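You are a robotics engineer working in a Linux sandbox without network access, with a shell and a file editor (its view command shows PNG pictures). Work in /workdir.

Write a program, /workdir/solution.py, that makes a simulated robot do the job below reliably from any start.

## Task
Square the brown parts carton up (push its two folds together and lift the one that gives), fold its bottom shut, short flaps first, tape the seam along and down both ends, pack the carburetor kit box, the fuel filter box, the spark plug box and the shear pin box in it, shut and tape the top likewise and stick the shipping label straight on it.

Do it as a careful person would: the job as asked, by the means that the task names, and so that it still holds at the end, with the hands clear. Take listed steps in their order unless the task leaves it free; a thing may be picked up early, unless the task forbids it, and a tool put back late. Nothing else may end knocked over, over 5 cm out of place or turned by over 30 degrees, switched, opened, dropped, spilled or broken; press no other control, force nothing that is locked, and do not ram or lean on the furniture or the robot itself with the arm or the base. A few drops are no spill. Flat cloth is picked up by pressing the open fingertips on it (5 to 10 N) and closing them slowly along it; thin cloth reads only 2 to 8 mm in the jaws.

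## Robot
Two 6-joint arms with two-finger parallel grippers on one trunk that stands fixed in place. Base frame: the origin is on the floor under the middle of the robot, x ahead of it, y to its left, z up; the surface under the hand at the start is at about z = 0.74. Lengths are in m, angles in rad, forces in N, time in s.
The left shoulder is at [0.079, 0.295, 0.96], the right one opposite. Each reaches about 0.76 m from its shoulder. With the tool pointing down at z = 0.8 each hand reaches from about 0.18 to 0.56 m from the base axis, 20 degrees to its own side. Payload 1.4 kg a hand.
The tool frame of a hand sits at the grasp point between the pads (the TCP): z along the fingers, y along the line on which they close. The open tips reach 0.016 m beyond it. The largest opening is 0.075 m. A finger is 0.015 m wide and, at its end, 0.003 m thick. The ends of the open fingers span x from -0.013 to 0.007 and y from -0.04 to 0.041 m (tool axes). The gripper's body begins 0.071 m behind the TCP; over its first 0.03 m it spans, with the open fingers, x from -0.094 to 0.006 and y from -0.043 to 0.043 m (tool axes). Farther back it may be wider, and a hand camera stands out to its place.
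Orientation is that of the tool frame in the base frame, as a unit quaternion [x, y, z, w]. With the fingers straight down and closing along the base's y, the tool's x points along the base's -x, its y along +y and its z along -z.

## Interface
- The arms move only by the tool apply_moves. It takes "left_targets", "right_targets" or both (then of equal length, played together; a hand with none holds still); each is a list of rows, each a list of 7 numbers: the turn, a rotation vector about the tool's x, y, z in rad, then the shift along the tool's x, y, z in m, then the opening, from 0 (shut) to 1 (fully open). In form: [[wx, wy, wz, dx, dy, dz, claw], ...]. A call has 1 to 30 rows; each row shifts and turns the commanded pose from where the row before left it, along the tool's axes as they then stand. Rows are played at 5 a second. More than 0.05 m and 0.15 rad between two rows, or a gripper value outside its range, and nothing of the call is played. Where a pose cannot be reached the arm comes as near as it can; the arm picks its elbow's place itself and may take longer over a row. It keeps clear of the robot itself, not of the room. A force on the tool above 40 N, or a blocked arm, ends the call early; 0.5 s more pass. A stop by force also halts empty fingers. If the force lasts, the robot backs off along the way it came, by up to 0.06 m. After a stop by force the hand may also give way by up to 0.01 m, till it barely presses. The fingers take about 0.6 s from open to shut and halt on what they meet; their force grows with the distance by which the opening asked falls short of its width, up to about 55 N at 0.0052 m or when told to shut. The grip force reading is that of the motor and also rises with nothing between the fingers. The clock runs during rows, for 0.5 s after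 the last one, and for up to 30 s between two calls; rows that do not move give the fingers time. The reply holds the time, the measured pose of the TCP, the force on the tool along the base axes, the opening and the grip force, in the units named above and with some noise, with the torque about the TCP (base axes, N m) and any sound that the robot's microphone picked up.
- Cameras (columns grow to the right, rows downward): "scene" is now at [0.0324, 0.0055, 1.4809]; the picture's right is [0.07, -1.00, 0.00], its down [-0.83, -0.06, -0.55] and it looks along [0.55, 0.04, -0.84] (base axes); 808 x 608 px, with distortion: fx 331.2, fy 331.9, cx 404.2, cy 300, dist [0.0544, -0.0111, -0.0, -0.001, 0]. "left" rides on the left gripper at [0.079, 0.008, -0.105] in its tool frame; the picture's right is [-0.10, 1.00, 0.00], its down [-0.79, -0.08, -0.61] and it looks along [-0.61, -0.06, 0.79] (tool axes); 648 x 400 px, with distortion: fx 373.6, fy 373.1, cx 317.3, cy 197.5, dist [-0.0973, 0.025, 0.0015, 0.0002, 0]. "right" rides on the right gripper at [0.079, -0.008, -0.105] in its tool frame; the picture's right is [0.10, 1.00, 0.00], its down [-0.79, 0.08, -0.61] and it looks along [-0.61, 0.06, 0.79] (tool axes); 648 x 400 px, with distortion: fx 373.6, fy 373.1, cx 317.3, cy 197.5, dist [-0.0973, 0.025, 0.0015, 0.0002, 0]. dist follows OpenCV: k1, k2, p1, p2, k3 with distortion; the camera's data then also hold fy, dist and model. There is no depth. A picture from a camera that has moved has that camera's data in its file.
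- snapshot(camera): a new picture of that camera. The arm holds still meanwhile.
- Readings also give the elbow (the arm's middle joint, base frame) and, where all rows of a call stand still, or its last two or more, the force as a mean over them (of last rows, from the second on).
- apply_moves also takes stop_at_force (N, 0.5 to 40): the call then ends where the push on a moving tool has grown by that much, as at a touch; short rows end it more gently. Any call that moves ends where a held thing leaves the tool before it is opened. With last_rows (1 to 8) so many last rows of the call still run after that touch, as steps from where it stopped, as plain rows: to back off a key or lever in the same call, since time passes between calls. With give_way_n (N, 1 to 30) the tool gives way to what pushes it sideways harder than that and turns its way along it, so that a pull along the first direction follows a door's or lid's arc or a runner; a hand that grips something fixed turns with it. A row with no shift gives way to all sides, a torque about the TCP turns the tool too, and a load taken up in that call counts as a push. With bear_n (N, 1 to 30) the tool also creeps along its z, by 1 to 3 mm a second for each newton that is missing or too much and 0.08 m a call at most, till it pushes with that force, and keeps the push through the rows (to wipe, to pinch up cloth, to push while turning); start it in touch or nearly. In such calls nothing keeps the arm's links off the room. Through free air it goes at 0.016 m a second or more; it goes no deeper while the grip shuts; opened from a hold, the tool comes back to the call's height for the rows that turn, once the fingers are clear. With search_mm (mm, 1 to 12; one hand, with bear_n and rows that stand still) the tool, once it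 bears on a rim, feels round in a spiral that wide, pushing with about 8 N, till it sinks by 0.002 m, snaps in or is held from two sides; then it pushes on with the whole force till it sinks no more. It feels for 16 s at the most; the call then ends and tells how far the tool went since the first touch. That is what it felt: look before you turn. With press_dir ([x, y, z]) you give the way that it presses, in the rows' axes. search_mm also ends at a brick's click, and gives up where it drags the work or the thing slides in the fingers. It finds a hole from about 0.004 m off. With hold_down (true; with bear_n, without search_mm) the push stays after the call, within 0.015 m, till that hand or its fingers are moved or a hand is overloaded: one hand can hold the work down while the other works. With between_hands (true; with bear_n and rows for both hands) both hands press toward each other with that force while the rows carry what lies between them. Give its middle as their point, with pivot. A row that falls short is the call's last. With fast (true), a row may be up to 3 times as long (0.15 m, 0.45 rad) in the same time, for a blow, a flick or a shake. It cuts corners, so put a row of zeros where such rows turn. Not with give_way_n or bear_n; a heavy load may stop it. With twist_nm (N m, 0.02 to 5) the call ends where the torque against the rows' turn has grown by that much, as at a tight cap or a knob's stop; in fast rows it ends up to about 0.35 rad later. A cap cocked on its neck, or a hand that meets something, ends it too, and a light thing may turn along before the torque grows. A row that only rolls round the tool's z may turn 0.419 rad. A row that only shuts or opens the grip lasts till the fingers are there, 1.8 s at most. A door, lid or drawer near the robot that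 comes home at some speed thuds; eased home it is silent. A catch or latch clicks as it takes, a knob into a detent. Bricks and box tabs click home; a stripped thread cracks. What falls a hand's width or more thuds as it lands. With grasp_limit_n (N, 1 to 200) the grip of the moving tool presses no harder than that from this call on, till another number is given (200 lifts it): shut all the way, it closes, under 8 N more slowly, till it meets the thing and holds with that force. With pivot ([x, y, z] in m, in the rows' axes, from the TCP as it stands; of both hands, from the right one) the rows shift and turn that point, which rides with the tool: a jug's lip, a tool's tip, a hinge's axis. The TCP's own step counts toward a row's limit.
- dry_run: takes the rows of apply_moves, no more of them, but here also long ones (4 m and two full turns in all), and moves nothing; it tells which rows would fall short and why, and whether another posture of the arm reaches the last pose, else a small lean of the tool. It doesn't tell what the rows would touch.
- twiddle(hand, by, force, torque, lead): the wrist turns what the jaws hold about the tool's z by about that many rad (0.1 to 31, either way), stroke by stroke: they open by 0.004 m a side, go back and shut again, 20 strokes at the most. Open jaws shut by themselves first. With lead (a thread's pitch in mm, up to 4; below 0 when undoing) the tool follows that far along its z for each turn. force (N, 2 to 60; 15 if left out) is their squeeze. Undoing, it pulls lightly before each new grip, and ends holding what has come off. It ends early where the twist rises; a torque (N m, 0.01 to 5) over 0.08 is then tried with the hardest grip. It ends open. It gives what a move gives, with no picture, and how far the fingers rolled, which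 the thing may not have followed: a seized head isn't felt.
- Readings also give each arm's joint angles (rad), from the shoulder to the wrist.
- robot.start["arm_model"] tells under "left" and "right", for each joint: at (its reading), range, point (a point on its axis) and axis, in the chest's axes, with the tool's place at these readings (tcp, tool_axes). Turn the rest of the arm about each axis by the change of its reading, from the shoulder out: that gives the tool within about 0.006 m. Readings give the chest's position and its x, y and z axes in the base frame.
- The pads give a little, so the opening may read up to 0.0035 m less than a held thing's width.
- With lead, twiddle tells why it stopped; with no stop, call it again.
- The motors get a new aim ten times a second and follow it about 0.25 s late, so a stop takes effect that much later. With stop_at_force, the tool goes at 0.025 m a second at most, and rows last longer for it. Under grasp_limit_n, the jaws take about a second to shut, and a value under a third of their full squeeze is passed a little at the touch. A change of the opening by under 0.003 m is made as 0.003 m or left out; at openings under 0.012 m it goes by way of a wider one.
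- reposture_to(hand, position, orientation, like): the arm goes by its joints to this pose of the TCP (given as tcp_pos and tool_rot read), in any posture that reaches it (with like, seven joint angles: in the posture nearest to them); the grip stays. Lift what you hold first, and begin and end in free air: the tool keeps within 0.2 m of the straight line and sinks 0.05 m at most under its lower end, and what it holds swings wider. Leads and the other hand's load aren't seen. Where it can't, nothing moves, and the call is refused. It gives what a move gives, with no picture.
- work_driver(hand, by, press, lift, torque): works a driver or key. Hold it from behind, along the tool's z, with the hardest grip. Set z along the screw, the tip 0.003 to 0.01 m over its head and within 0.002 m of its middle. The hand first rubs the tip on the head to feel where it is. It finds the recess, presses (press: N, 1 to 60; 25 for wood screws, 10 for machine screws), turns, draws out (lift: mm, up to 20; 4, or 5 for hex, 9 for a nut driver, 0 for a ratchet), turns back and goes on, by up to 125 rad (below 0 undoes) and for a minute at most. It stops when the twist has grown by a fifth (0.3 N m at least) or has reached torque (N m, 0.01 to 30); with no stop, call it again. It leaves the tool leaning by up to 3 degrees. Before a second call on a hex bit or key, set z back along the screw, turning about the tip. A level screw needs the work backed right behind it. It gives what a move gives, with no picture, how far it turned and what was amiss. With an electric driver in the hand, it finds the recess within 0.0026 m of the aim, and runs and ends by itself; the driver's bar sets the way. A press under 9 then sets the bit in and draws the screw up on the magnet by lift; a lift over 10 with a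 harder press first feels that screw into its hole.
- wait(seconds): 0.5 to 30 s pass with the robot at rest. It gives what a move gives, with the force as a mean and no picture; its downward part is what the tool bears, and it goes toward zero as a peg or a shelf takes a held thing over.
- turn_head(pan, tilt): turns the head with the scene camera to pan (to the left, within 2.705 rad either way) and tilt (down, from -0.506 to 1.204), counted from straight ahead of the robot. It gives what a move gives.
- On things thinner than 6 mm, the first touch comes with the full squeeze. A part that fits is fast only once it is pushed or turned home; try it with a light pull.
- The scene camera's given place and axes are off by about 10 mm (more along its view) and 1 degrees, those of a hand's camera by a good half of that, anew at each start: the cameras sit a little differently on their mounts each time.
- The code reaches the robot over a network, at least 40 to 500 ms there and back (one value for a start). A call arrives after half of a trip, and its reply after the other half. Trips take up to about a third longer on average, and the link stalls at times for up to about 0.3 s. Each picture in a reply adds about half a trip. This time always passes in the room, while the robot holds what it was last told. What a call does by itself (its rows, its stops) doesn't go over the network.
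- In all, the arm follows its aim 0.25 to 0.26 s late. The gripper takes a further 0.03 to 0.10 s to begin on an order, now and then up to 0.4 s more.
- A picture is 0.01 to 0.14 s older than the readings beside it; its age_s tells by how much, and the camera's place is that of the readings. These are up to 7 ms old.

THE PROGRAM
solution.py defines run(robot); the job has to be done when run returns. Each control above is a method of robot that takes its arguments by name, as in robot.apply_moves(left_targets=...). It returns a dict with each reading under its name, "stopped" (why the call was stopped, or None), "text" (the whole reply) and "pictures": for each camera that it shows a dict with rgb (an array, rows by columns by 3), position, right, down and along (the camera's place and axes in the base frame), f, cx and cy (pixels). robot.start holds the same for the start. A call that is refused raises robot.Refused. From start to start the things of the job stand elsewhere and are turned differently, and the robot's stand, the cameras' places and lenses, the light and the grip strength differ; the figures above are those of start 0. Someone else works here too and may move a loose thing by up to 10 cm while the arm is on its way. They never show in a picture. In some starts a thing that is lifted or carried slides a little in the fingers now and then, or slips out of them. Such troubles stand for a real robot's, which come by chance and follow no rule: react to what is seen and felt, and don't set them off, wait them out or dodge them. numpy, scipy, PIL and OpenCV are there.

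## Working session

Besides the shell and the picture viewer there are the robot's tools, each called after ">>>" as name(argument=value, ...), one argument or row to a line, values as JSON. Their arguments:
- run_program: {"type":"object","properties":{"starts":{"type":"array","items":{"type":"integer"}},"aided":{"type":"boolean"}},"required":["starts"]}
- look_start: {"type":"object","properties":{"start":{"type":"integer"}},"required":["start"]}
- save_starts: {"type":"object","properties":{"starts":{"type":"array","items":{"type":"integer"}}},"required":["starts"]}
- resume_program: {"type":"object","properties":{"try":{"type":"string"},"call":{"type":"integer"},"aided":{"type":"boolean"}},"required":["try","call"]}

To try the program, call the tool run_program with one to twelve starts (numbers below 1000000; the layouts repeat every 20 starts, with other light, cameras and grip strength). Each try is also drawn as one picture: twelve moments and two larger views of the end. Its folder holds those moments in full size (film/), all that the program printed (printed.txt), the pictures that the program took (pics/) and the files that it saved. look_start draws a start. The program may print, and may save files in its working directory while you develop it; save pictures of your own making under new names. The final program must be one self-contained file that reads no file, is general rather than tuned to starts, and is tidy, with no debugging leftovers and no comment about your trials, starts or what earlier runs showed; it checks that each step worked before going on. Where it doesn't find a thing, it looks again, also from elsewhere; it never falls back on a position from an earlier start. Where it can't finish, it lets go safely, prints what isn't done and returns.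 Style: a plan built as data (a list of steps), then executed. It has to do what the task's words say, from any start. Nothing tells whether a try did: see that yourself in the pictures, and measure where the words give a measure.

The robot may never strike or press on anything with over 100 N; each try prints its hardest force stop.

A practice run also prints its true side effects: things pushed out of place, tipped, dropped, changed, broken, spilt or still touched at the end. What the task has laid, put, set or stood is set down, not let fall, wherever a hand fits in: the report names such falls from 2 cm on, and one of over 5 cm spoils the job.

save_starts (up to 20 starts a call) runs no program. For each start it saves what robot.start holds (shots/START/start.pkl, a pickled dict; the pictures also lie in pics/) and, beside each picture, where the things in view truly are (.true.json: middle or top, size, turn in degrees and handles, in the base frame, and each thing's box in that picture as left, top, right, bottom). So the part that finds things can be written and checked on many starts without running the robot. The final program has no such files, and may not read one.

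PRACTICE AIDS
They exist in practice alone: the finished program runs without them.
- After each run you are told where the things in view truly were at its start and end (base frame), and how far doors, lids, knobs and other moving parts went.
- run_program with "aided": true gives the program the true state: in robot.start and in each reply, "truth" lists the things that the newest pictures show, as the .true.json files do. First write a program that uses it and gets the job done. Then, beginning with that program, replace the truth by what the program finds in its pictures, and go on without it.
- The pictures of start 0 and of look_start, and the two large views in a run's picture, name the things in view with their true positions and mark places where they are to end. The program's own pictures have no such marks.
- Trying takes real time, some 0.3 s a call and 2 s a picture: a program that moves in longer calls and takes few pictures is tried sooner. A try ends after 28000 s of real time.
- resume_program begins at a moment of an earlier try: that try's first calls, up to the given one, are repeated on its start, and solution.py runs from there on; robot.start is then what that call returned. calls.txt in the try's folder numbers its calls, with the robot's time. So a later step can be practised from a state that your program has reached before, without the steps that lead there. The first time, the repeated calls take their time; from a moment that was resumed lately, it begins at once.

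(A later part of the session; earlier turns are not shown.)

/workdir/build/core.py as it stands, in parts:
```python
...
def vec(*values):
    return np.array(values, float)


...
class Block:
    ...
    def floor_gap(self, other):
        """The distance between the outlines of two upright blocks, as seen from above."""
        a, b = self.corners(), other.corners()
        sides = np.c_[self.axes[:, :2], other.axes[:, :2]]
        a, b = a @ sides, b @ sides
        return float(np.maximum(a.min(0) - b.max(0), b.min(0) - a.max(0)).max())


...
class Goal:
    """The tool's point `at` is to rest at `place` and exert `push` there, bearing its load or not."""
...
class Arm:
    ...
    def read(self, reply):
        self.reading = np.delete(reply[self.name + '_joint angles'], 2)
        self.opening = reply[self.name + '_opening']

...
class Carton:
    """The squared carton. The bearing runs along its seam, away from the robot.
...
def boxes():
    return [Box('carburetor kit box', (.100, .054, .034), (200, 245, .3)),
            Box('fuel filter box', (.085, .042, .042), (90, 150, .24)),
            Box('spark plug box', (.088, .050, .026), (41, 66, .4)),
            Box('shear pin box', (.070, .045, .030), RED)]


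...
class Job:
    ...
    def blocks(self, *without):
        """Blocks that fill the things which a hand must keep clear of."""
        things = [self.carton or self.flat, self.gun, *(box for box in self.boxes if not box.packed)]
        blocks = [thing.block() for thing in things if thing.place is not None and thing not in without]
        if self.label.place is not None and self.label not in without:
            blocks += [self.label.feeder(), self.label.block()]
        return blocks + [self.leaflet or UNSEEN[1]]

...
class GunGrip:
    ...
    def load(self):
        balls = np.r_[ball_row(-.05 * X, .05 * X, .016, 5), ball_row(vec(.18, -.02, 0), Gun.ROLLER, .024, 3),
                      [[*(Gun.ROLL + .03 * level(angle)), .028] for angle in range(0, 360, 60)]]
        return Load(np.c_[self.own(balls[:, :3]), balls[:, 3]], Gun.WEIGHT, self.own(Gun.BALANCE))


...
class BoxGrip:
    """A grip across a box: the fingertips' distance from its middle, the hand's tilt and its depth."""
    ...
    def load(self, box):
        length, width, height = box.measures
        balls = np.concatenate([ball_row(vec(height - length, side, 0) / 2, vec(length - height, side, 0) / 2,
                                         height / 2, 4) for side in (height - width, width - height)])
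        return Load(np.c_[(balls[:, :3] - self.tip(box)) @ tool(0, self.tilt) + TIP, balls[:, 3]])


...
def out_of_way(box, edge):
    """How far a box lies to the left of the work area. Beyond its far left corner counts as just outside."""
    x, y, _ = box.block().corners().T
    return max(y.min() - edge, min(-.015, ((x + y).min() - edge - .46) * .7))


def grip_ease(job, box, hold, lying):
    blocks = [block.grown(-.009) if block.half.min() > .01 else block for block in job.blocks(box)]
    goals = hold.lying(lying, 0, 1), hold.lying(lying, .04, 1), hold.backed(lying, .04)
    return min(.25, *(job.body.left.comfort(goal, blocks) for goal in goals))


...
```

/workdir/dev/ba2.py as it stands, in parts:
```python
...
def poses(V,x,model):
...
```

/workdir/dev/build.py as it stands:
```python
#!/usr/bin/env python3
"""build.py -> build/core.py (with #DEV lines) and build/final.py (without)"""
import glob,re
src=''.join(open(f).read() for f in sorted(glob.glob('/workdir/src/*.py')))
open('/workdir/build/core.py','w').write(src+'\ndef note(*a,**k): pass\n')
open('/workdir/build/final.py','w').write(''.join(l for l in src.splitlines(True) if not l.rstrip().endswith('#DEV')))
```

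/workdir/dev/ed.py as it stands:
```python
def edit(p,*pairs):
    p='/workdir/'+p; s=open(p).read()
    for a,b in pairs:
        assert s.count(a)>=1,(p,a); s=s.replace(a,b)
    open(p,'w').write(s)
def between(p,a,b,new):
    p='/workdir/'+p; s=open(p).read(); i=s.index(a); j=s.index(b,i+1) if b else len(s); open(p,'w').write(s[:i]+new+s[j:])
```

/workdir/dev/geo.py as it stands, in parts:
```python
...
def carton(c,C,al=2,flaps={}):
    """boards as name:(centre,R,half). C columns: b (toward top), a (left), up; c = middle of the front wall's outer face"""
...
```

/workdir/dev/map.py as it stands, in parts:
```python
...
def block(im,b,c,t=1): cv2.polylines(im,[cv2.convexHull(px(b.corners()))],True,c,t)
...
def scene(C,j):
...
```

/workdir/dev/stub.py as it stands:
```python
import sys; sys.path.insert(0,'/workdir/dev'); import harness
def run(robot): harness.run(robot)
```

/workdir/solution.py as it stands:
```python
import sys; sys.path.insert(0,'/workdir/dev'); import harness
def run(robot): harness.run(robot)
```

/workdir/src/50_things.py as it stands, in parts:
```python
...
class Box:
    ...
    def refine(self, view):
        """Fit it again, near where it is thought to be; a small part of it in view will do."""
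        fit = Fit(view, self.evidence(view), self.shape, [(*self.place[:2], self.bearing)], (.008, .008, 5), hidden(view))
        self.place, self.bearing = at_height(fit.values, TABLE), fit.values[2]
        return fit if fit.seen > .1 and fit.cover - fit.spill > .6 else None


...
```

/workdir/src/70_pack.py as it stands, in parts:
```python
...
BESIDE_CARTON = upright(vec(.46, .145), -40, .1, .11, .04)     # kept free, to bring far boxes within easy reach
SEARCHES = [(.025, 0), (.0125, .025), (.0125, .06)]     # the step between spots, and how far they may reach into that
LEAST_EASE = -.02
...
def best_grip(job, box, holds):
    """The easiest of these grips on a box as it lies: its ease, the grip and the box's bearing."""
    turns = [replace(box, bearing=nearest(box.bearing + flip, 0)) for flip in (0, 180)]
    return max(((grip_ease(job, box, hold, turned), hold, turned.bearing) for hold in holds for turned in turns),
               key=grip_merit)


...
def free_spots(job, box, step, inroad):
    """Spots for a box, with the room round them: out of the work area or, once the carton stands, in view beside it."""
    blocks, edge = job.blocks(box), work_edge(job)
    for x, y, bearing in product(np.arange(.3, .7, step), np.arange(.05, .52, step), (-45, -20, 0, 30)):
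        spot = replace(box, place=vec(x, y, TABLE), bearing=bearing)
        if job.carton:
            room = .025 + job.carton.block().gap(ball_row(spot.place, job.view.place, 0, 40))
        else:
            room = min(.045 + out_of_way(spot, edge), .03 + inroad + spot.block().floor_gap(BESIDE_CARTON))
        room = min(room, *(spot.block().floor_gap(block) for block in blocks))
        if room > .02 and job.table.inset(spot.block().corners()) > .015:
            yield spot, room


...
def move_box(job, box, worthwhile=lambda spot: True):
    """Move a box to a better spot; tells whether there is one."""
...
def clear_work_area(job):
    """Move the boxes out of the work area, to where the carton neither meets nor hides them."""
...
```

```bash
cd /workdir; grep -h "move \|^    table" runs/110_start{26,46,86}/log.txt | cut -c1-80; dev/py <<'EOF'
import harness as H, numpy as np, glob, pickle, cv2
import map as M
C=H.C; C.note=lambda *a:None
ims=[]
for s in (26,46,86):
    f=sorted(glob.glob(f'runs/110_start{s}/ck18_*.pkl'))[0]
    j=pickle.load(open(f,'rb'))[0]; im=M.scene(C,j); M.block(im,j.carton.block(),(40,90,150),2); M.block(im,C.BESIDE_CARTON,(255,150,150)); ims.append(im[60:460,60:520])
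    if s==26:
        b=j.boxes[2]; j.carton=None
        for x,y,br in ((.675,.05,-20),(.66,.05,-20),(.675,.04,-20),(.66,.03,-20),(.66,.04,-45),(.65,.04,-45),(.675,.0625,-20)):
            sp=C.replace(b,place=C.vec(x,y,.74),bearing=br)
            print(x,y,br,'out',round(C.out_of_way(sp,.235),3),'gap',round(min(sp.block().floor_gap(k) for k in j.blocks(b)),3),[round(C.grip_ease(j,b,C.BoxGrip(a,t,.018),sp),2) for t in (40,45,50) for a in (0,-.025)])
cv2.imwrite('pics/a.png',np.hstack(ims))
EOF
```

```text
    table [107,-88,740] -46.0
== 1 move the boxes out of the way (call 72, t 126)
    move shear pin box (0 10 [575,275,740] 0)
    move carburetor kit box (0 40 [675,200,740] -45)
    move fuel filter box (0 40 [675,225,740] -45)
    move spark plug box (0 0 [500,200,740] -45)
    move carburetor kit box (0 30 [450,125,740] -45)
    move carburetor kit box (0 45 [450,125,740] -45)
    move carburetor kit box (0 45 [450,125,740] -45)
    move carburetor kit box (0 45 [450,125,740] -45)
    move carburetor kit box (0 45 [450,125,740] -45)
    table [107,-81,740] -46.0
== 1 move the boxes out of the way (call 72, t 134)
    move shear pin box (0 0 [550,275,740] -45)
  print: Trying to move the boxes out of the way: the shear pin box is not where
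== 1 move the boxes out of the way (call 85, t 154)
    move shear pin box (0 0 [550,275,740] -45)
    move carburetor kit box (0 40 [675,225,740] -45)
    move fuel filter box (0 30 [650,275,740] -45)
    move spark plug box (25m 45 [650,50,740] -45)
    move carburetor kit box (25m 30 [475,175,740] -45)
    move fuel filter box (0 30 [475,175,740] -45)
    move spark plug box (0 40 [575,125,740] -20)
    table [107,-81,740] -46.0
== 1 move the boxes out of the way (call 72, t 127)
    move shear pin box (0 0 [550,275,740] -45)
    move carburetor kit box (0 40 [675,225,740] -45)
    move fuel filter box (0 30 [650,275,740] -45)
    move spark plug box (25m 50 [675,50,740] -20)
  print: Trying to move the boxes out of the way: the spark plug box is not wher
== 1 move the boxes out of the way (call 132, t 216)
    move shear pin box (0 20 [550,250,740] -45)
    move fuel filter box (0 30 [650,275,740] -45)
    move carburetor kit box (0 45 [675,175,740] 30)
    move spark plug box (25m 50 [675,50,740] -20)
  print: Trying to move the boxes out of the way: the spark plug box is not wher
== 1 move the boxes out of the way (call 170, t 269)
    move shear pin box (0 20 [550,250,740] -45)
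    move fuel filter box (0 30 [650,275,740] -45)
    move carburetor kit box (0 45 [675,175,740] 30)
    move spark plug box (25m 50 [675,50,740] -20)
    move carburetor kit box (-25m 20 [475,175,740] -45)
    move fuel filter box (0 30 [475,175,740] -45)
    move spark plug box (0 40 [575,125,740] -20)
  print: Trying to take the tape gun for the top: a move ended early (stopped in
TROUBLE 25 Trouble('a move ended early (stopped in row 9 (right hand): the held 
0.675 0.05 -20 out -0.02 gap 0.018 [0.04, 0.06, 0.12, 0.05, np.float64(0.09), 0.03]
0.66 0.05 -20 out -0.03 gap 0.017 [0.14, 0.05, 0.11, 0.04, 0.08, 0.03]
0.675 0.04 -20 out -0.027 gap 0.028 [-0.09, 0.14, 0.2, 0.11, np.float64(0.09), 0.09]
0.66 0.03 -20 out -0.044 gap 0.037 [0.25, 0.2, 0.19, 0.18, 0.08, np.float64(0.09)]
0.66 0.04 -45 out -0.021 gap 0.018 [0.07, 0.1, 0.18, 0.07, np.float64(0.09), 0.04]
0.65 0.04 -45 out -0.028 gap 0.017 [0.24, 0.1, 0.2, 0.06, np.float64(0.09), 0.03]
0.675 0.0625 -20 out -0.015 gap 0.006 [0.08, -0.05, 0.05, -0.06, 0.03, -0.07]
```

View /workdir/pics/a.png

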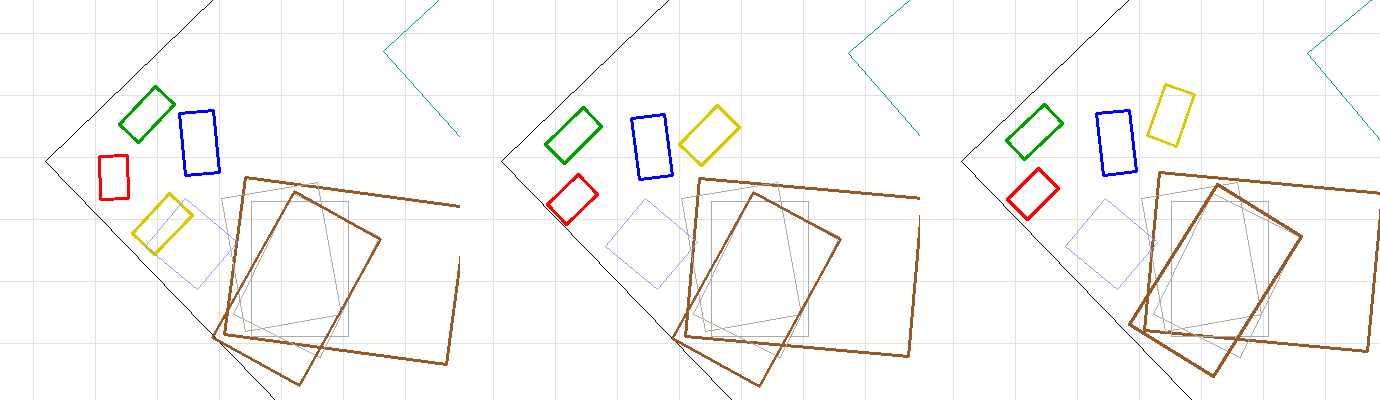

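```bash
cd /workdir; dev/py <<'EOF'
from ed import *
edit('src/70_pack.py',('np.arange(.05, .52, step)','np.arange(.025, .52, step)'),
('SEARCHES = [(.025, 0), (.0125, .025), (.0125, .06)]     # the','SEARCHES = [(.025, 0), (.0125, 0), (.0125, .04)]    # the'))
EOF
python3 dev/build.py; dev/py <<'EOF'
import harness as H, numpy as np, glob, pickle
C=H.C; C.note=lambda *a:None
for f in ['runs/110_start26/ck01_72.pkl','runs/109_start26/ck01_72.pkl','runs/110_start86/ck01_72.pkl']:
  for d in ((0,0),(-.01,-.01),(.01,-.01),(0,.015)):
    j=pickle.load(open(f,'rb'))[0]; out=[]
    for b in j.boxes: b.place=b.place+C.vec(*d,0)
    j.table.middle=j.table.middle+C.vec(*d,0)
    j.find=lambda *a:None; j.view=C.Goal(C.vec(.03,0,1.48),None)
    def grip(job,box,hold,bearing): box.bearing=bearing; out.append(f'{box.name[:2]}:t{hold.tilt}e{C.grip_ease(job,box,hold,box)*100:.0f}')
    def put(job,box,hold,spot): out[-1]+=f'>{spot.place[0]*100:.0f},{spot.place[1]*100:.0f}'; box.place,box.bearing=spot.place,spot.bearing
    C.grip_box,C.put_box,C.check_grip=grip,put,lambda *a:None
    try:
        C.clear_work_area(j); out.append('|'); j.carton=C.Carton(*j.poses['working'],np.array([-35.,0,0,0]),2)
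        for b,s in zip(j.boxes,C.SLOTS):
            for wanted in (.14,.1,.05):
                if C.best_grip(j,b,[s.hold])[0]<wanted: C.move_box(j,b)
            out.append(f'P{C.best_grip(j,b,[s.hold])[0]*100:.0f}'); b.packed=True
    except C.Trouble as e: out.append('FAIL '+str(e))
    print(d,*out,flush=True)
EOF
grep -B9 "spark plug box is not where" runs/110_start86/log.txt | grep -v "^--" | cut -c1-100 | head -24;  grep -B8 "shear pin box is not where" runs/110_start46/log.txt | cut -c1-100 | head -9; python3 dev/views.py 2 1 - runs/110_start86/v123_left.pkl runs/110_start86/v126_left.pkl
```

```text
(0, 0) sh:t10e25>58,28 fu:t40e25>68,22 sp:t0e25>53,20 | ca:t30e25>45,15 P18 fu:t40e25>45,15 P20 sp:t0e25>48,18 P25 P25
(-0.01, -0.01) sh:t10e25>58,28 ca:t40e25>68,20 fu:t10e25>53,20 sp:t30e25>63,12 | ca:t40e25>45,15 P18 fu:t10e25>48,18 P25 sp:t30e25>60,15 P25 P25
(0.01, -0.01) sh:t10e25>58,28 fu:t40e25>68,22 sp:t0e25>53,20 | ca:t30e25>45,12 P25 fu:t40e25>45,12 P25 P15 P25
(0, 0.015) sh:t0e25>55,28 fu:t10e25>50,22 sp:t40e24>68,25 | ca:t30e25>45,15 P18 P16 sp:t40e25>58,12 P25 P25
(0, 0) sh:t10e25>58,28 fu:t40e25>68,22 sp:t0e25>53,20 | ca:t30e25>45,15 P18 fu:t40e25>45,15 P20 sp:t0e25>48,18 P25 P25
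(-0.01, -0.01) sh:t10e25>58,28 ca:t40e25>68,20 fu:t10e25>53,20 sp:t30e25>63,12 | ca:t40e25>45,15 P18 fu:t10e25>48,18 P25 sp:t30e25>60,15 P25 P25
(0.01, -0.01) sh:t10e25>58,28 fu:t40e25>68,22 sp:t0e25>53,20 | ca:t30e25>45,12 P25 fu:t40e25>45,12 P25 P15 P25
(0, 0.015) sh:t0e25>55,28 fu:t10e25>50,22 sp:t40e24>68,25 | ca:t30e25>45,15 P18 P16 sp:t40e25>58,12 P25 P25
(0, 0) sh:t0e25>55,28 fu:t30e25>65,28 sp:t50e4>68,5 | ca:t30e24>48,18 P25 fu:t40e25>50,18 P25 sp:t40e25>58,12 P25 P25
(-0.01, -0.01) sh:t0e25>55,28 ca:t40e25>68,20 fu:t10e25>53,20 sp:t30e25>63,12 | ca:t40e25>45,15 P18 fu:t10e25>48,18 P25 sp:t30e25>58,12 P25 P25
(0.01, -0.01) sh:t10e25>58,28 fu:t40e25>68,22 sp:t0e25>53,20 | ca:t30e25>45,12 P25 fu:t40e25>45,12 P25 P15 P25
(0, 0.015) sh:t0e25>55,28 fu:t10e25>50,22 sp:t20e25>60,33 | ca:t30e25>45,15 P18 P16 sp:t20e7>53,15 P25 P25
    move spark plug box (25m 50 [675,50,740] -20)
#121 L 325,38,800 e2,-2,3 o75   | lw2
#122 wait   | lw2
#123 look left | lw2
    box [2,0,0] -1.5 (98 97) ([3,-10] -2)
#124 L 345,59,774 e-1,-1,3 o75   | lw2
#125 wait   | lw2
#126 look left | lw2
    box [6,5,0] -873m None ([8,-5] -2)
  print: Trying to move the boxes out of the way: the spark plug box is not where it was.
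TROUBLE 1 Trouble('the spark plug box is not where it was')
    move spark plug box (25m 50 [675,50,740] -20)
#159 L 323,35,798 e0,-4,2 o75   | lw2
#160 wait   | lw2
#161 look left | lw2
    box [4,2,0] -946m (97 100) ([5,-8] -1)
#162 L 345,57,773 e-2,-2,2 o75   | lw2
#163 wait   | lw2
#164 look left | lw2
    box [5,5,0] -1.4 None ([8,-5] -2)
  print: Trying to move the boxes out of the way: the spark plug box is not where it was.
TROUBLE 1 Trouble('the spark plug box is not where it was')
#74 L 501,213,830 e0,0,3 o75   | lw2
#75 wait   | lw2
#76 look left | lw2
    box [17,2,0] 634m (96 100) ([8,-5] 0)
#77 L 529,223,794 e2,-3,7 o75   | lw2
#78 wait   | lw2
#79 look left | lw2
    box [-48,-38,0] -622m (100 88) ([9,-4] -1)
  print: Trying to move the boxes out of the way: the shear pin box is not where it was.
```

View /workdir/pics/a.png

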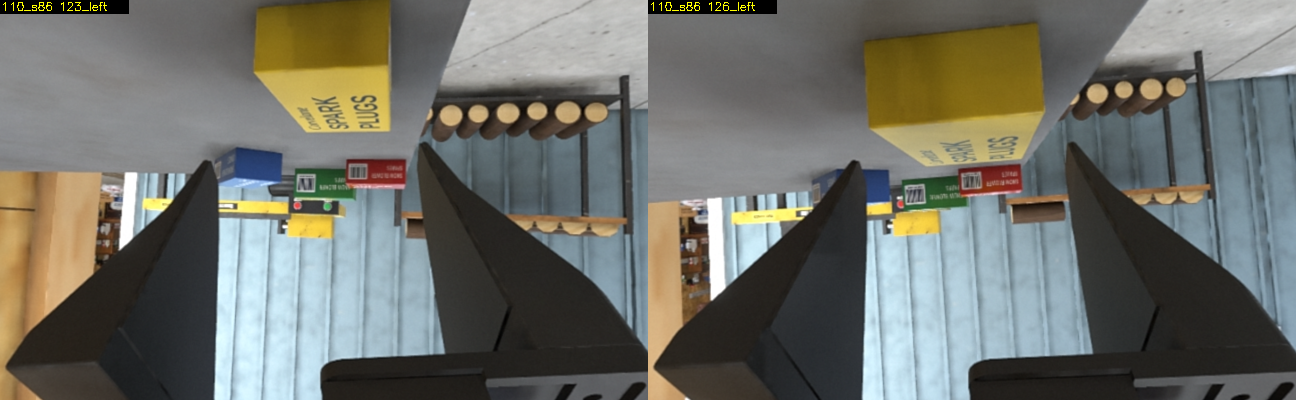

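```bash
cd /workdir; sed -i 's/fit.seen > .1 and fit.cover - fit.spill > .6 else None/fit.seen > .1 and fit.cover - fit.spill > .45 else None/' src/50_things.py; sed -n 135,307p src/66_tape.py; awk '/^== 26 /{c++} c==1' runs/110_start86/log.txt | sed 's/ | C.*//' | cut -c1-100 | tail -48 | head -32
```

```text
        self.rips = self.snaps = 0

    def roller(self):
        offset = self.body.right.point(TAPING_GRIP.own(Gun.ROLLER)) - self.carton.point(0, 0, 0)
        return offset @ spin(Z, self.carton.bearing) - self.bias

    def touching(self, axis, value):
        """The roller touches the carton, so along this axis its place is known."""
        self.bias = self.bias + axis * (self.roller() @ axis - value)

    def goal(self, along, up, lean, ahead=0., down=0.):
        carton = self.carton
        return TAPING_GRIP.goal(carton.point(*(self.bias + self.trim + (along, 0, up))),
                                spin(Z, carton.bearing) @ spin(Y, -lean) @ np.c_[-Z, X, -Y],
                                push=carton.along * ahead - Z * down)

    def roll(self, along, up, lean, ahead=0., down=0., step=.008):
        """Move the roller while it pushes; the left hand pushes back."""
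        free = vec(0, 1, down == 0)
        self.trim = self.trim * free
        goals = {self.body.right: [self.goal(along, up, lean, ahead, down)]}
        if self.hold:
            goals[self.body.left] = [replace(self.hold, push=self.hold.push - self.carton.along * ahead * .7)]
        self.body.heard = ''
        self.body.move(goals, step=step)
        self.trim = (self.trim + (vec(0, 0, up) - self.roller()) * free * (0, .7, .5)).clip(-.02, .02)
        self.rips += self.body.heard.count('rip')
        self.snaps += self.body.heard.count('snap')
        note('roller', self.roller(), DEV.true_roller(self), self.trim[1:])  #DEV

    def straddle(self):
        """The open left hand presses both long flaps shut, near the end that is taped last.

        Its fingers then close in toward the seam, where they have more leverage.
        """
        body, carton = self.body, self.carton
        press = Goal(carton.point(-.07, 0, 0), tool(carton.bearing, 38), 1)
        gaping = Z * .06 * cos(min(90, *carton.flaps[2:]))
        self.job.travel(body.left, press.shifted(Z * .09))
        body.go(body.left, press.shifted(gaping), press.shifted(.4 * gaping, push=-8 * Z),
                press.shifted(.2 * gaping, push=-11 * Z), step=.012)
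        for grip in np.linspace(.9, .45, 6):
            centring = (300 * at_height(press.place - body.left.point(), 0)).clip(-2.5, 2.5)
            body.go(body.left, *[replace(press, grip=grip, push=centring - 12 * Z)] * 2, step=.012)
        self.hold = replace(press, grip=grip, push=-12 * Z)
        note('straddle', (body.left.point() - press.place) @ spin(Z, carton.bearing))  #DEV
        seen = replace(carton, flaps=np.full(4, 90.))
        if seen.find(body.look(), clutter=self.job.clutter).quality > .85 and size(seen.place - carton.place) < .022:
            note('shifted', (seen.place - carton.place) @ spin(Z, carton.bearing), float(seen.bearing - carton.bearing))  #DEV
            carton.place, carton.bearing = seen.place, seen.bearing

    def meet_far_end(self, up):
        self.roll(self.WALL + .03, up + .008, 2, step=.02)
        for along in np.arange(self.WALL + .005, self.WALL - .07, -.012):
            self.roll(along, up, 2)
            if self.roller()[0] - along > .016:
                return True
        return False

    def start(self):
        """Press the roller against the far end till the tape takes there; returns the force that it took.

        If the roller is too low, the gun's frame meets the carton's edge first.
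        """
        self.body.travel(self.body.right, self.goal(self.WALL + .035, .05, 5), self.job.blocks(self.job.gun))
        for up in (self.START, self.START + .012):
            if self.meet_far_end(up):
                for force, rise in zip((7, 7, 7.5, 8, 8.5), np.linspace(.004, .012, 5)):
                    self.touching(X, self.WALL)
                    self.roll(self.WALL, up + rise, 2, -force)
                    if self.rips:
                        return force
        self.roll(self.WALL + .035, up, 2)
        self.roll(self.WALL + .035, .06, 5, step=.02)
        raise Trouble('the tape does not take on the far end')

    def far_end(self, force):
        self.touching(X, self.WALL)
        up = self.roller()[2]
        while self.roller()[0] > self.WALL - .02:
            up += .01 if up < -.02 else .005
            if up > .045:
                raise Trouble('the roller does not get over the far edge of the carton')
            push = np.interp(self.roller()[2], (-.013, -.005), (force, 3))
            self.roll(self.WALL, up, np.interp(up, (-.03, .03), (2, 10)), -push)
        if self.rips < 2:
            raise Trouble('the tape does not run up the far end')
        if self.roller()[0] < .07:      # it has sprung so far that the tape would get a gap
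            self.roll(.09, self.RADIUS + .01, 10)
        self.roll(min(self.roller()[0], .095), self.RADIUS, 12, 0, 7)
        if abs(self.roller()[2] - self.RADIUS) > .018:
            raise Trouble('the roller is not on top of the carton')
        self.touching(Z, self.RADIUS)
        note('bias', self.bias)  #DEV

    def seam(self):
        body, carton = self.body, self.carton
        for along in (.07, .045, .02):
            if along < self.roller()[0]:
                self.roll(along, self.RADIUS, 13, -1, 7)
        here, self.hold = body.left.here(), None
        body.go(body.left, here, *[here.shifted(spin(Z, carton.bearing) @ step) for step in (
            vec(-.02, 0, .015), vec(-.05, 0, .03), vec(-.06, .05, .05), vec(-.03, .18, .06))], step=.015)
        for along, lean in ((-.01, 14), (-.04, 19), (-.065, 32), (-.085, 48)):
            self.roll(along, self.RADIUS, lean, -1, 7)

    def near_edge(self):
        """The left hand braces the carton while the roller drops over its near edge."""
        body, carton = self.body, self.carton
        brace = Goal(carton.point(.045, .022, 0), tool(carton.bearing - 42, 29, -30), 0)
        body.go(body.left, body.left.ease(brace.shifted(carton.across * .08 + Z * .07)), brace.shifted(Z * .025))
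        self.hold = replace(brace, push=-9 * Z)
        body.go(body.left, brace, self.hold, step=.012)
        self.bias = self.bias - .003 * Y
        self.roll(-.095, self.RADIUS, 48, 0, 6)
        self.touching(Z, self.RADIUS)
        along = self.roller()[0]
        while self.roller()[2] > self.RADIUS - .006 and along > -.17:
            along -= .005
            self.roll(along, self.RADIUS, 48, 0, np.interp(along, (-.118, -.106), (3.5, 6)))
        for _ in range(4):
            self.roll(min(-self.WALL, self.roller()[0]), -.018, 48)
            if self.roller()[2] < -.013:
                return
        raise Trouble('the roller does not get down over the near edge of the carton')

    def near_end(self):
        """Roll down the near end, and bring the blade in to cut the tape."""
        body, rips = self.body, self.rips
        self.roll(-self.WALL, -.018, 48, 3)
        for up in (-.018, -.03, -.042, self.FINISH):
            self.roll(-self.WALL, up, 48, 7)
        torn, depth = self.snaps, self.roller()[2]
        for lean in (40, 32, 24):
            if self.snaps == torn:
                self.roll(-self.WALL, self.FINISH, lean, 5)
        self.roll(-self.WALL - .03, -.045, 30)
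        here, self.hold = body.left.here(), None
        body.go(body.left, here, body.left.ease(here.shifted(self.carton.across * .06 + Z * .06)), step=.02)
        self.job.park(body.left)
        self.roll(-self.WALL - .035, .06, 22, step=.02)
        if torn or self.rips < rips + 2 or depth > -.035:
            raise Trouble('the tape does not run in one piece down the near end')


def take_gun(job):
    keep_in_place(job, 'working', .018, (-3, 8))
    grip_gun(job, TAPING_GRIP)


def tape(job):
    run = Taping(job)
    run.straddle()
    run.far_end(run.start())
    job.body.look()  #DEV
    run.seam()
    job.body.look()  #DEV
    run.near_edge()
    run.near_end()
    job.body.look()  #DEV


def put_gun(job):
    if job.body.right.load:
        lay_gun(job, TAPING_GRIP, job.gun_spot)


def check_tape(job):
    carton = job.see_carton([90] * 4)
    if not carton.shows_tape(job.view, np.linspace(-.085, .085, 10), carton.point(0, 0, -.003)[2]).all():
        raise Trouble('the tape does not run all along the seam')


#989 reposture_to  
#990 L 260,499,1028 e-1,0,-2 o75  
#991 R 258,-502,1030 e-2,-2,0 o75  
#992 wait  
== 24 turn the tape gun round for the top (call 992, t 1632)
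#993 look scene
    find tape gun None
#994 turn_head  
#995 look scene
    find tape gun None
#996 turn_head  
#997 look scene
    find tape gun None
#998 turn_head  
#999 R 564,-3,1140 e-6,-4,0 o75  
#1000 look scene
#1001 R 260,-500,1030 e0,0,0 o75  
    find tape gun ([111,-599,769] -178.3 81 100)
#1002 turn_head  
#1003 wait  
== 25 take the tape gun for the top (call 1003, t 1651)
#1004 look scene
    carton [413,-42] -27.1 1.3 [97.6,91.8,50.9,48.4] 97 (err [-2,-9] -1 true 89,90,53,49)
#1005 look scene
    find tape gun None
#1006 turn_head  
#1007 look scene
    find tape gun None
#1008 turn_head  
#1009 look scene
    find tape gun None
#1010 turn_head  
```

```bash
cd /workdir; awk '/^== 26 /{c++} c==1' runs/110_start86/log.txt | awk '/TROUBLE/{exit} {print}' | sed 's/bbf90 //; s/ fbf90//; s/ lbf90//; s/ rbf90//' | cut -c1-150 | tail -62; echo; sed -n '/^#980/,/^#987/p' runs/110_start86/log.txt | cut -c1-200
```

```text
    roller [102,4,14] [105,22,12] [-1,3]
#912 L 344,-13,855 e23,-33,40 o35 R 524,-73,1038 e3,-1,-26 o22   | C[415,-32,795]y-26t90 btf90 ftf90 ltf90 lw88 rtf90
    roller [85,-2,15] [85,20,14] [0,4]
#913 L 343,-12,854 e35,-42,46 o35 R 494,-61,1043 e3,4,25 o22   | C[415,-32,795]y-26t90 btf90 ftf90 ltf90 lw88 rtf90
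    roller [80,1,18] [77,20,13] [-1,0]
    bias [7,-4,-11]
#914 look scene | C[415,-32,795]y-26t90 btf90 ftf90 ltf90 lw88 rtf90
#915 L 344,-13,855 e31,-39,44 o35 R 479,-53,1045 e11,1,27 o22   | C[415,-32,795]y-26t90 btf90 ftf90 ltf90 lw88 rtf90
    roller [66,1,15] [62,19,13] [-1,0]
#916 L 344,-13,855 e31,-39,44 o35 R 456,-42,1046 e11,1,28 o22   | C[415,-32,795]y-26t90 btf90 ftf90 ltf90 lw88 rtf90
    roller [42,0,16] [40,17,13] [-1,0]
#917 L 344,-13,855 e31,-39,44 o35 R 433,-31,1046 e11,2,29 o22  heard: snap | C[415,-32,795]y-26t90 btf90 ftf90 ltf90 lw88 rtf90
    roller [17,0,16] [14,19,13] [-2,0]
#918 L 398,162,916 e-1,0,0 o35   | C[415,-32,795]y-26t90 btf89 ftf90 ltf90 lw88 rtf90
#919 R 402,-13,1047 e9,5,30 o22   | C[415,-32,795]y-26t90 btf53 ftf90 ltf90 lw88 rtf90
    roller [-17,3,17] [-19,19,14] [-4,0]
#920 R 361,4,1047 e11,4,35 o22   | C[415,-32,795]y-26t90 btf53 ftf90 ltf90 lw88 rtf90
    roller [-45,0,19] [-47,17,14] [-4,0]
#921 R 302,35,1039 e10,5,38 o22   | C[415,-32,795]y-26t90 btf53 ftf90 ltf90 lw88 rtf90
    roller [-69,4,22] [-71,21,13] [-7,0]
#922 R 243,62,1017 e8,4,32 o22   | C[415,-32,795]y-26t90 btf53 ftf90 ltf90 lw88 rtf90
    roller [-90,4,24] [-93,20,12] [-10,0]
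#923 look scene | C[415,-32,795]y-26t90 btf53 ftf90 ltf90 lw88 rtf90
#924 L 462,-44,890 e1,-2,9 o0   | C[415,-32,795]y-26t90 btf53 ftf90 ltf90 rtf90
#925 L 458,-35,853 e18,-17,39 o0   | C[415,-32,795]y-26t90 btf53 ftf90 ltf90 rtf90
#926 L 458,-35,853 e18,-17,39 o0 R 234,62,1015 e4,6,22 o22   | C[415,-32,795]y-26t90 btf53 ftf90 ltf90 rtf90
    roller [-96,1,24] [-100,15,12] [-10,0]
#927 L 458,-35,853 e18,-17,39 o0 R 227,61,1013 e4,2,9 o22   | C[415,-32,795]y-26t90 btf53 ftf90 ltf90 rtf90
    roller [-101,-7,13] [-103,7,11] [-5,0]
#928 L 458,-35,853 e18,-17,39 o0 R 226,64,1012 e5,-2,8 o22   | C[415,-32,795]y-26t90 btf53 ftf90 ltf90 rtf90
    roller [-103,-8,12] [-105,6,12] [1,0]
#929 L 458,-35,852 e18,-17,39 o0 R 224,70,1011 e4,-4,0 o22   | C[415,-32,795]y-26t90 btf53 ftf90 ltf90 rtf90
    roller [-108,-5,12] [-112,9,9] [5,0]
#930 L 458,-35,852 e18,-17,39 o0 R 216,75,992 e-1,-4,-26 o22   | C[415,-32,795]y-26t90 btf53 ftf90 ltf90 rtf90
    roller [-120,-11,-9] [-124,7,-11] [12,0]
#931 L 458,-36,852 e18,-17,39 o0 R 219,91,990 e-1,-1,-26 o22   | C[415,-32,795]y-26t90 btf53 ftf90 ltf90 rtf90
    roller [-122,16,-11] [-127,33,-10] [1,-4]
#932 L 458,-36,852 e18,-17,39 o0 R 213,81,977 e-2,0,-34 o22   | C[415,-32,795]y-26t90 btf53 ftf90 ltf90 rtf90
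    roller [-121,2,-22] [-127,20,-23] [0,-1]
#933 L 456,-36,852 e31,-24,41 o0 R 214,78,981 e-13,8,-27 o22   | C[415,-32,795]y-26t90 btf53 ftf90 ltf90 rtf90
    roller [-117,-1,-17] [-125,16,-19] [1,-2]
#934 L 456,-36,852 e50,-32,44 o0 R 214,77,981 e-29,22,-20 o22   | C[415,-32,795]y-26t90 btf53 ftf90 ltf90 rtf90
    roller [-117,-2,-17] [-124,15,-19] [2,-3]
#935 L 456,-36,852 e50,-32,44 o0 R 215,79,973 e-29,22,-14 o22   | C[415,-32,795]y-26t90 btf53 ftf90 ltf90 rtf90
    roller [-117,2,-25] [-124,18,-27] [1,-5]
#936 L 456,-36,852 e50,-32,44 o0 R 215,79,960 e-28,23,-13 o22   | C[415,-32,795]y-26t90 btf53 ftf90 ltf90 rtf90
    roller [-117,2,-39] [-122,19,-39] [-1,-7]
#937 L 456,-36,852 e50,-32,44 o0 R 215,78,948 e-28,23,-10 o22   | C[415,-32,795]y-26t90 btf53 ftf90 ltf90 rtf90
    roller [-117,1,-50] [-124,17,-52] [-1,-8]
#938 L 456,-36,852 e40,-28,43 o0 R 232,69,957 e-23,16,-24 o22   | C[415,-32,795]y-26t90 btf53 ftf90 ltf90 rtf90
    roller [-117,0,-55] [-124,19,-54] [-1,-7]
#939 L 456,-36,852 e40,-28,43 o0 R 250,58,970 e-28,14,-35 o22   | C[415,-32,795]y-26t90 btf53 ftf90 ltf90 rtf90
    roller [-120,3,-54] [-128,21,-51] [-3,-7]
#940 L 456,-36,852 e40,-28,43 o0 R 270,50,984 e-32,17,-39 o22   | C[415,-32,795]y-26t90 btf53 ftf90 ltf90 rtf90
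    roller [-123,8,-50] [-133,26,-43] [-8,-8]
#941 L 457,-36,852 e17,-18,39 o0 R 228,64,985 e-3,-2,-30 o22   | C[415,-32,795]y-26t90 btf49 ftf90 ltf90 rtf90
    roller [-152,-2,-44] [-158,14,-41] [-7,-8]
#942 L 483,19,901 e-1,1,-10 o0   | C[415,-32,795]y-26t90 btf49 ftf53 ltf89 lw88 rtf90
#943 L 266,501,1033 e5,2,3 o75   | C[415,-32,795]y-26t90 btf49 ftf53 ltf89 lw88 rtf90
#944 R 246,56,1086 e-2,2,-46 o22   | C[415,-32,795]y-26t90 btf49 ftf53 ltf89 lw88 rtf90
    roller [-155,-5,51] [-164,12,57] [-3,-3]
  print: Trying to tape the top: the tape does not run in one piece down the near end.

#980 look right | C[446,38,795]y-26t90
    gun seen [6,11,0] 156m 94 1
#981 R 55,-634,789 e3,-2,10 o75   | C[446,38,795]y-26t90
#982 R 54,-633,757 e2,0,9 o75   | C[446,38,795]y-26t90
#983 R 54,-632,757 e1,0,8 o22   | C[446,38,795]y-26t90
#984 look right | C[446,38,795]y-26t90
#985 R 44,-631,845 e1,5,-23 o0 stopped in row 9 (right hand): the held thing left the tool; the commanded pose is now the  | C[446,38,795]y-26t90
  print: Trying to take the tape gun for the top: a move ended early (stopped in row 9 (right hand): the held thing left the tool
TROUBLE 25 Trouble('a move ended early (stopped in row 9 (right hand): the held thing left the tool; the commanded pose is now the measured one)')
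  @ play:604 < move:633 < go:636 < grip_gun:1833 < take_gun:2053
#986 look scene | C[446,38,795]y-26t90
#987 L 259,499,1106 e0,-1,-3 o75   | C[446,38,795]y-26t90
```

```bash
cd /workdir; cat > dev/across.py <<'EOF'
import sys,re,glob,numpy as np
for run in sys.argv[1:]:
  for f in sorted(glob.glob(f'/workdir/runs/{run}_*/log.txt')):
    out=[]
    for sec in open(f).read().split('\n== ')[1:]:
        if re.match(r'(10|26) ',sec):
            r=np.array([[*map(int,(m[0]+','+m[1]).split(','))] for m in re.findall(r'roller \[([-\d,]+)\] \[([-\d,]+)\]',sec)])
            if not len(r): continue
            far=r[(r[:,3]>110)&(r[:,3]<128)&(r[:,5]<0)]; top=r[(abs(r[:,3])<90)&(r[:,5]<25)]; near=r[(r[:,3]<-110)&(r[:,5]<0)&(r[:,3]>-132)]
            m=lambda a:f'{np.median(a[:,4]):+.0f}' if len(a) else '-'
            out.append(f"{sec[:2]}: far{m(far)} top{m(top)} near{m(near)}"+(' TROUBLE' if 'TROUBLE' in sec else ''))
    print(f.split('/')[-2],' | '.join(out))
EOF
python3 dev/across.py 105 106 109 110; ls runs/110_start86/v9[0-4]*
```

```text
105_start40 10: far+0 top+1 near+4 | 26: far-4 top-5 near-6
105_start41 10: far+2 top+2 near+0 | 26: far-1 top-1 near-2
105_start42 10: far-4 top-2 near-4 | 26: far-4 top-3 near-4
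105_start43 10: far-0 top+1 near+0 | 26: far+1 top+4 near+6
105_start44 10: far+12 top+10 near+10 | 26: far-2 top-1 near-4
105_start45 10: far+3 top+3 near+4 | 26: far-1 top+0 near-1
105_start47 
105_start48 10: far+0 top+0 near-1 | 26: far+0 top-1 near+1
105_start49 10: far-2 top-3 near+6 | 26: far+2 top+2 near+2
105_start51 10: far+1 top+1 near+7 | 26: far-4 top-4 near-4
105_start52 10: far-4 top-1 near-1 | 26: far+0 top+1 near+1
105_start53 10: far-5 top-4 near-3 | 26: far-6 top-5 near-4
106_start46 
106_start54 10: far+4 top+4 near+9 | 26: far+1 top+0 near-1
106_start67 10: far+2 top+1 near+1 | 26: far+0 top+1 near+0
106_start68 10: far+4 top+2 near+2 | 26: far+4 top+1 near+0
109_start26 
109_start70 10: far-3 top-1 near-2 | 26: far-4 top-6 near-6
109_start71 10: far+2 top+3 near+5 | 26: far+0 top+2 near+0
109_start72 10: far-8 top-6 near-4 | 26: far-4 top-3 near-2
109_start73 10: far-2 top-1 near+3 | 26: far-5 top-4 near-3
109_start75 10: far-2 top-4 near-6 | 26: far-0 top-3 near-6
109_start76 10: far-4 top-4 near+1 | 26: far-3 top-2 near-6
109_start77 10: far-5 top-4 near-6 | 26: far-2 top-1 near-1
109_start78 10: far-1 top+1 near-2 | 26: far-6 top-4 near-0
109_start79 10: far+0 top+1 near+2 | 26: far-2 top-2 near-4
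109_start86 
109_start87 10: far+4 top+4 near+4 | 26: far-2 top-3 near-4
110_start26 10: far-5 top-4 near-5
110_start46 10: far+6 top+4 near-3 | 26: far+3 top+1 near-4
110_start86 10: far-3 top-5 near-5 | 26: far+18 top+19 near+18 TROUBLE | 26: far-7 top-6 near-12
runs/110_start86/v914_scene.pkl
runs/110_start86/v923_scene.pkl
runs/110_start86/v945_scene.pkl
```

```bash
cd /workdir; python3 dev/build.py; cp dev/stub.py solution.py
```

```text
(no output)
```

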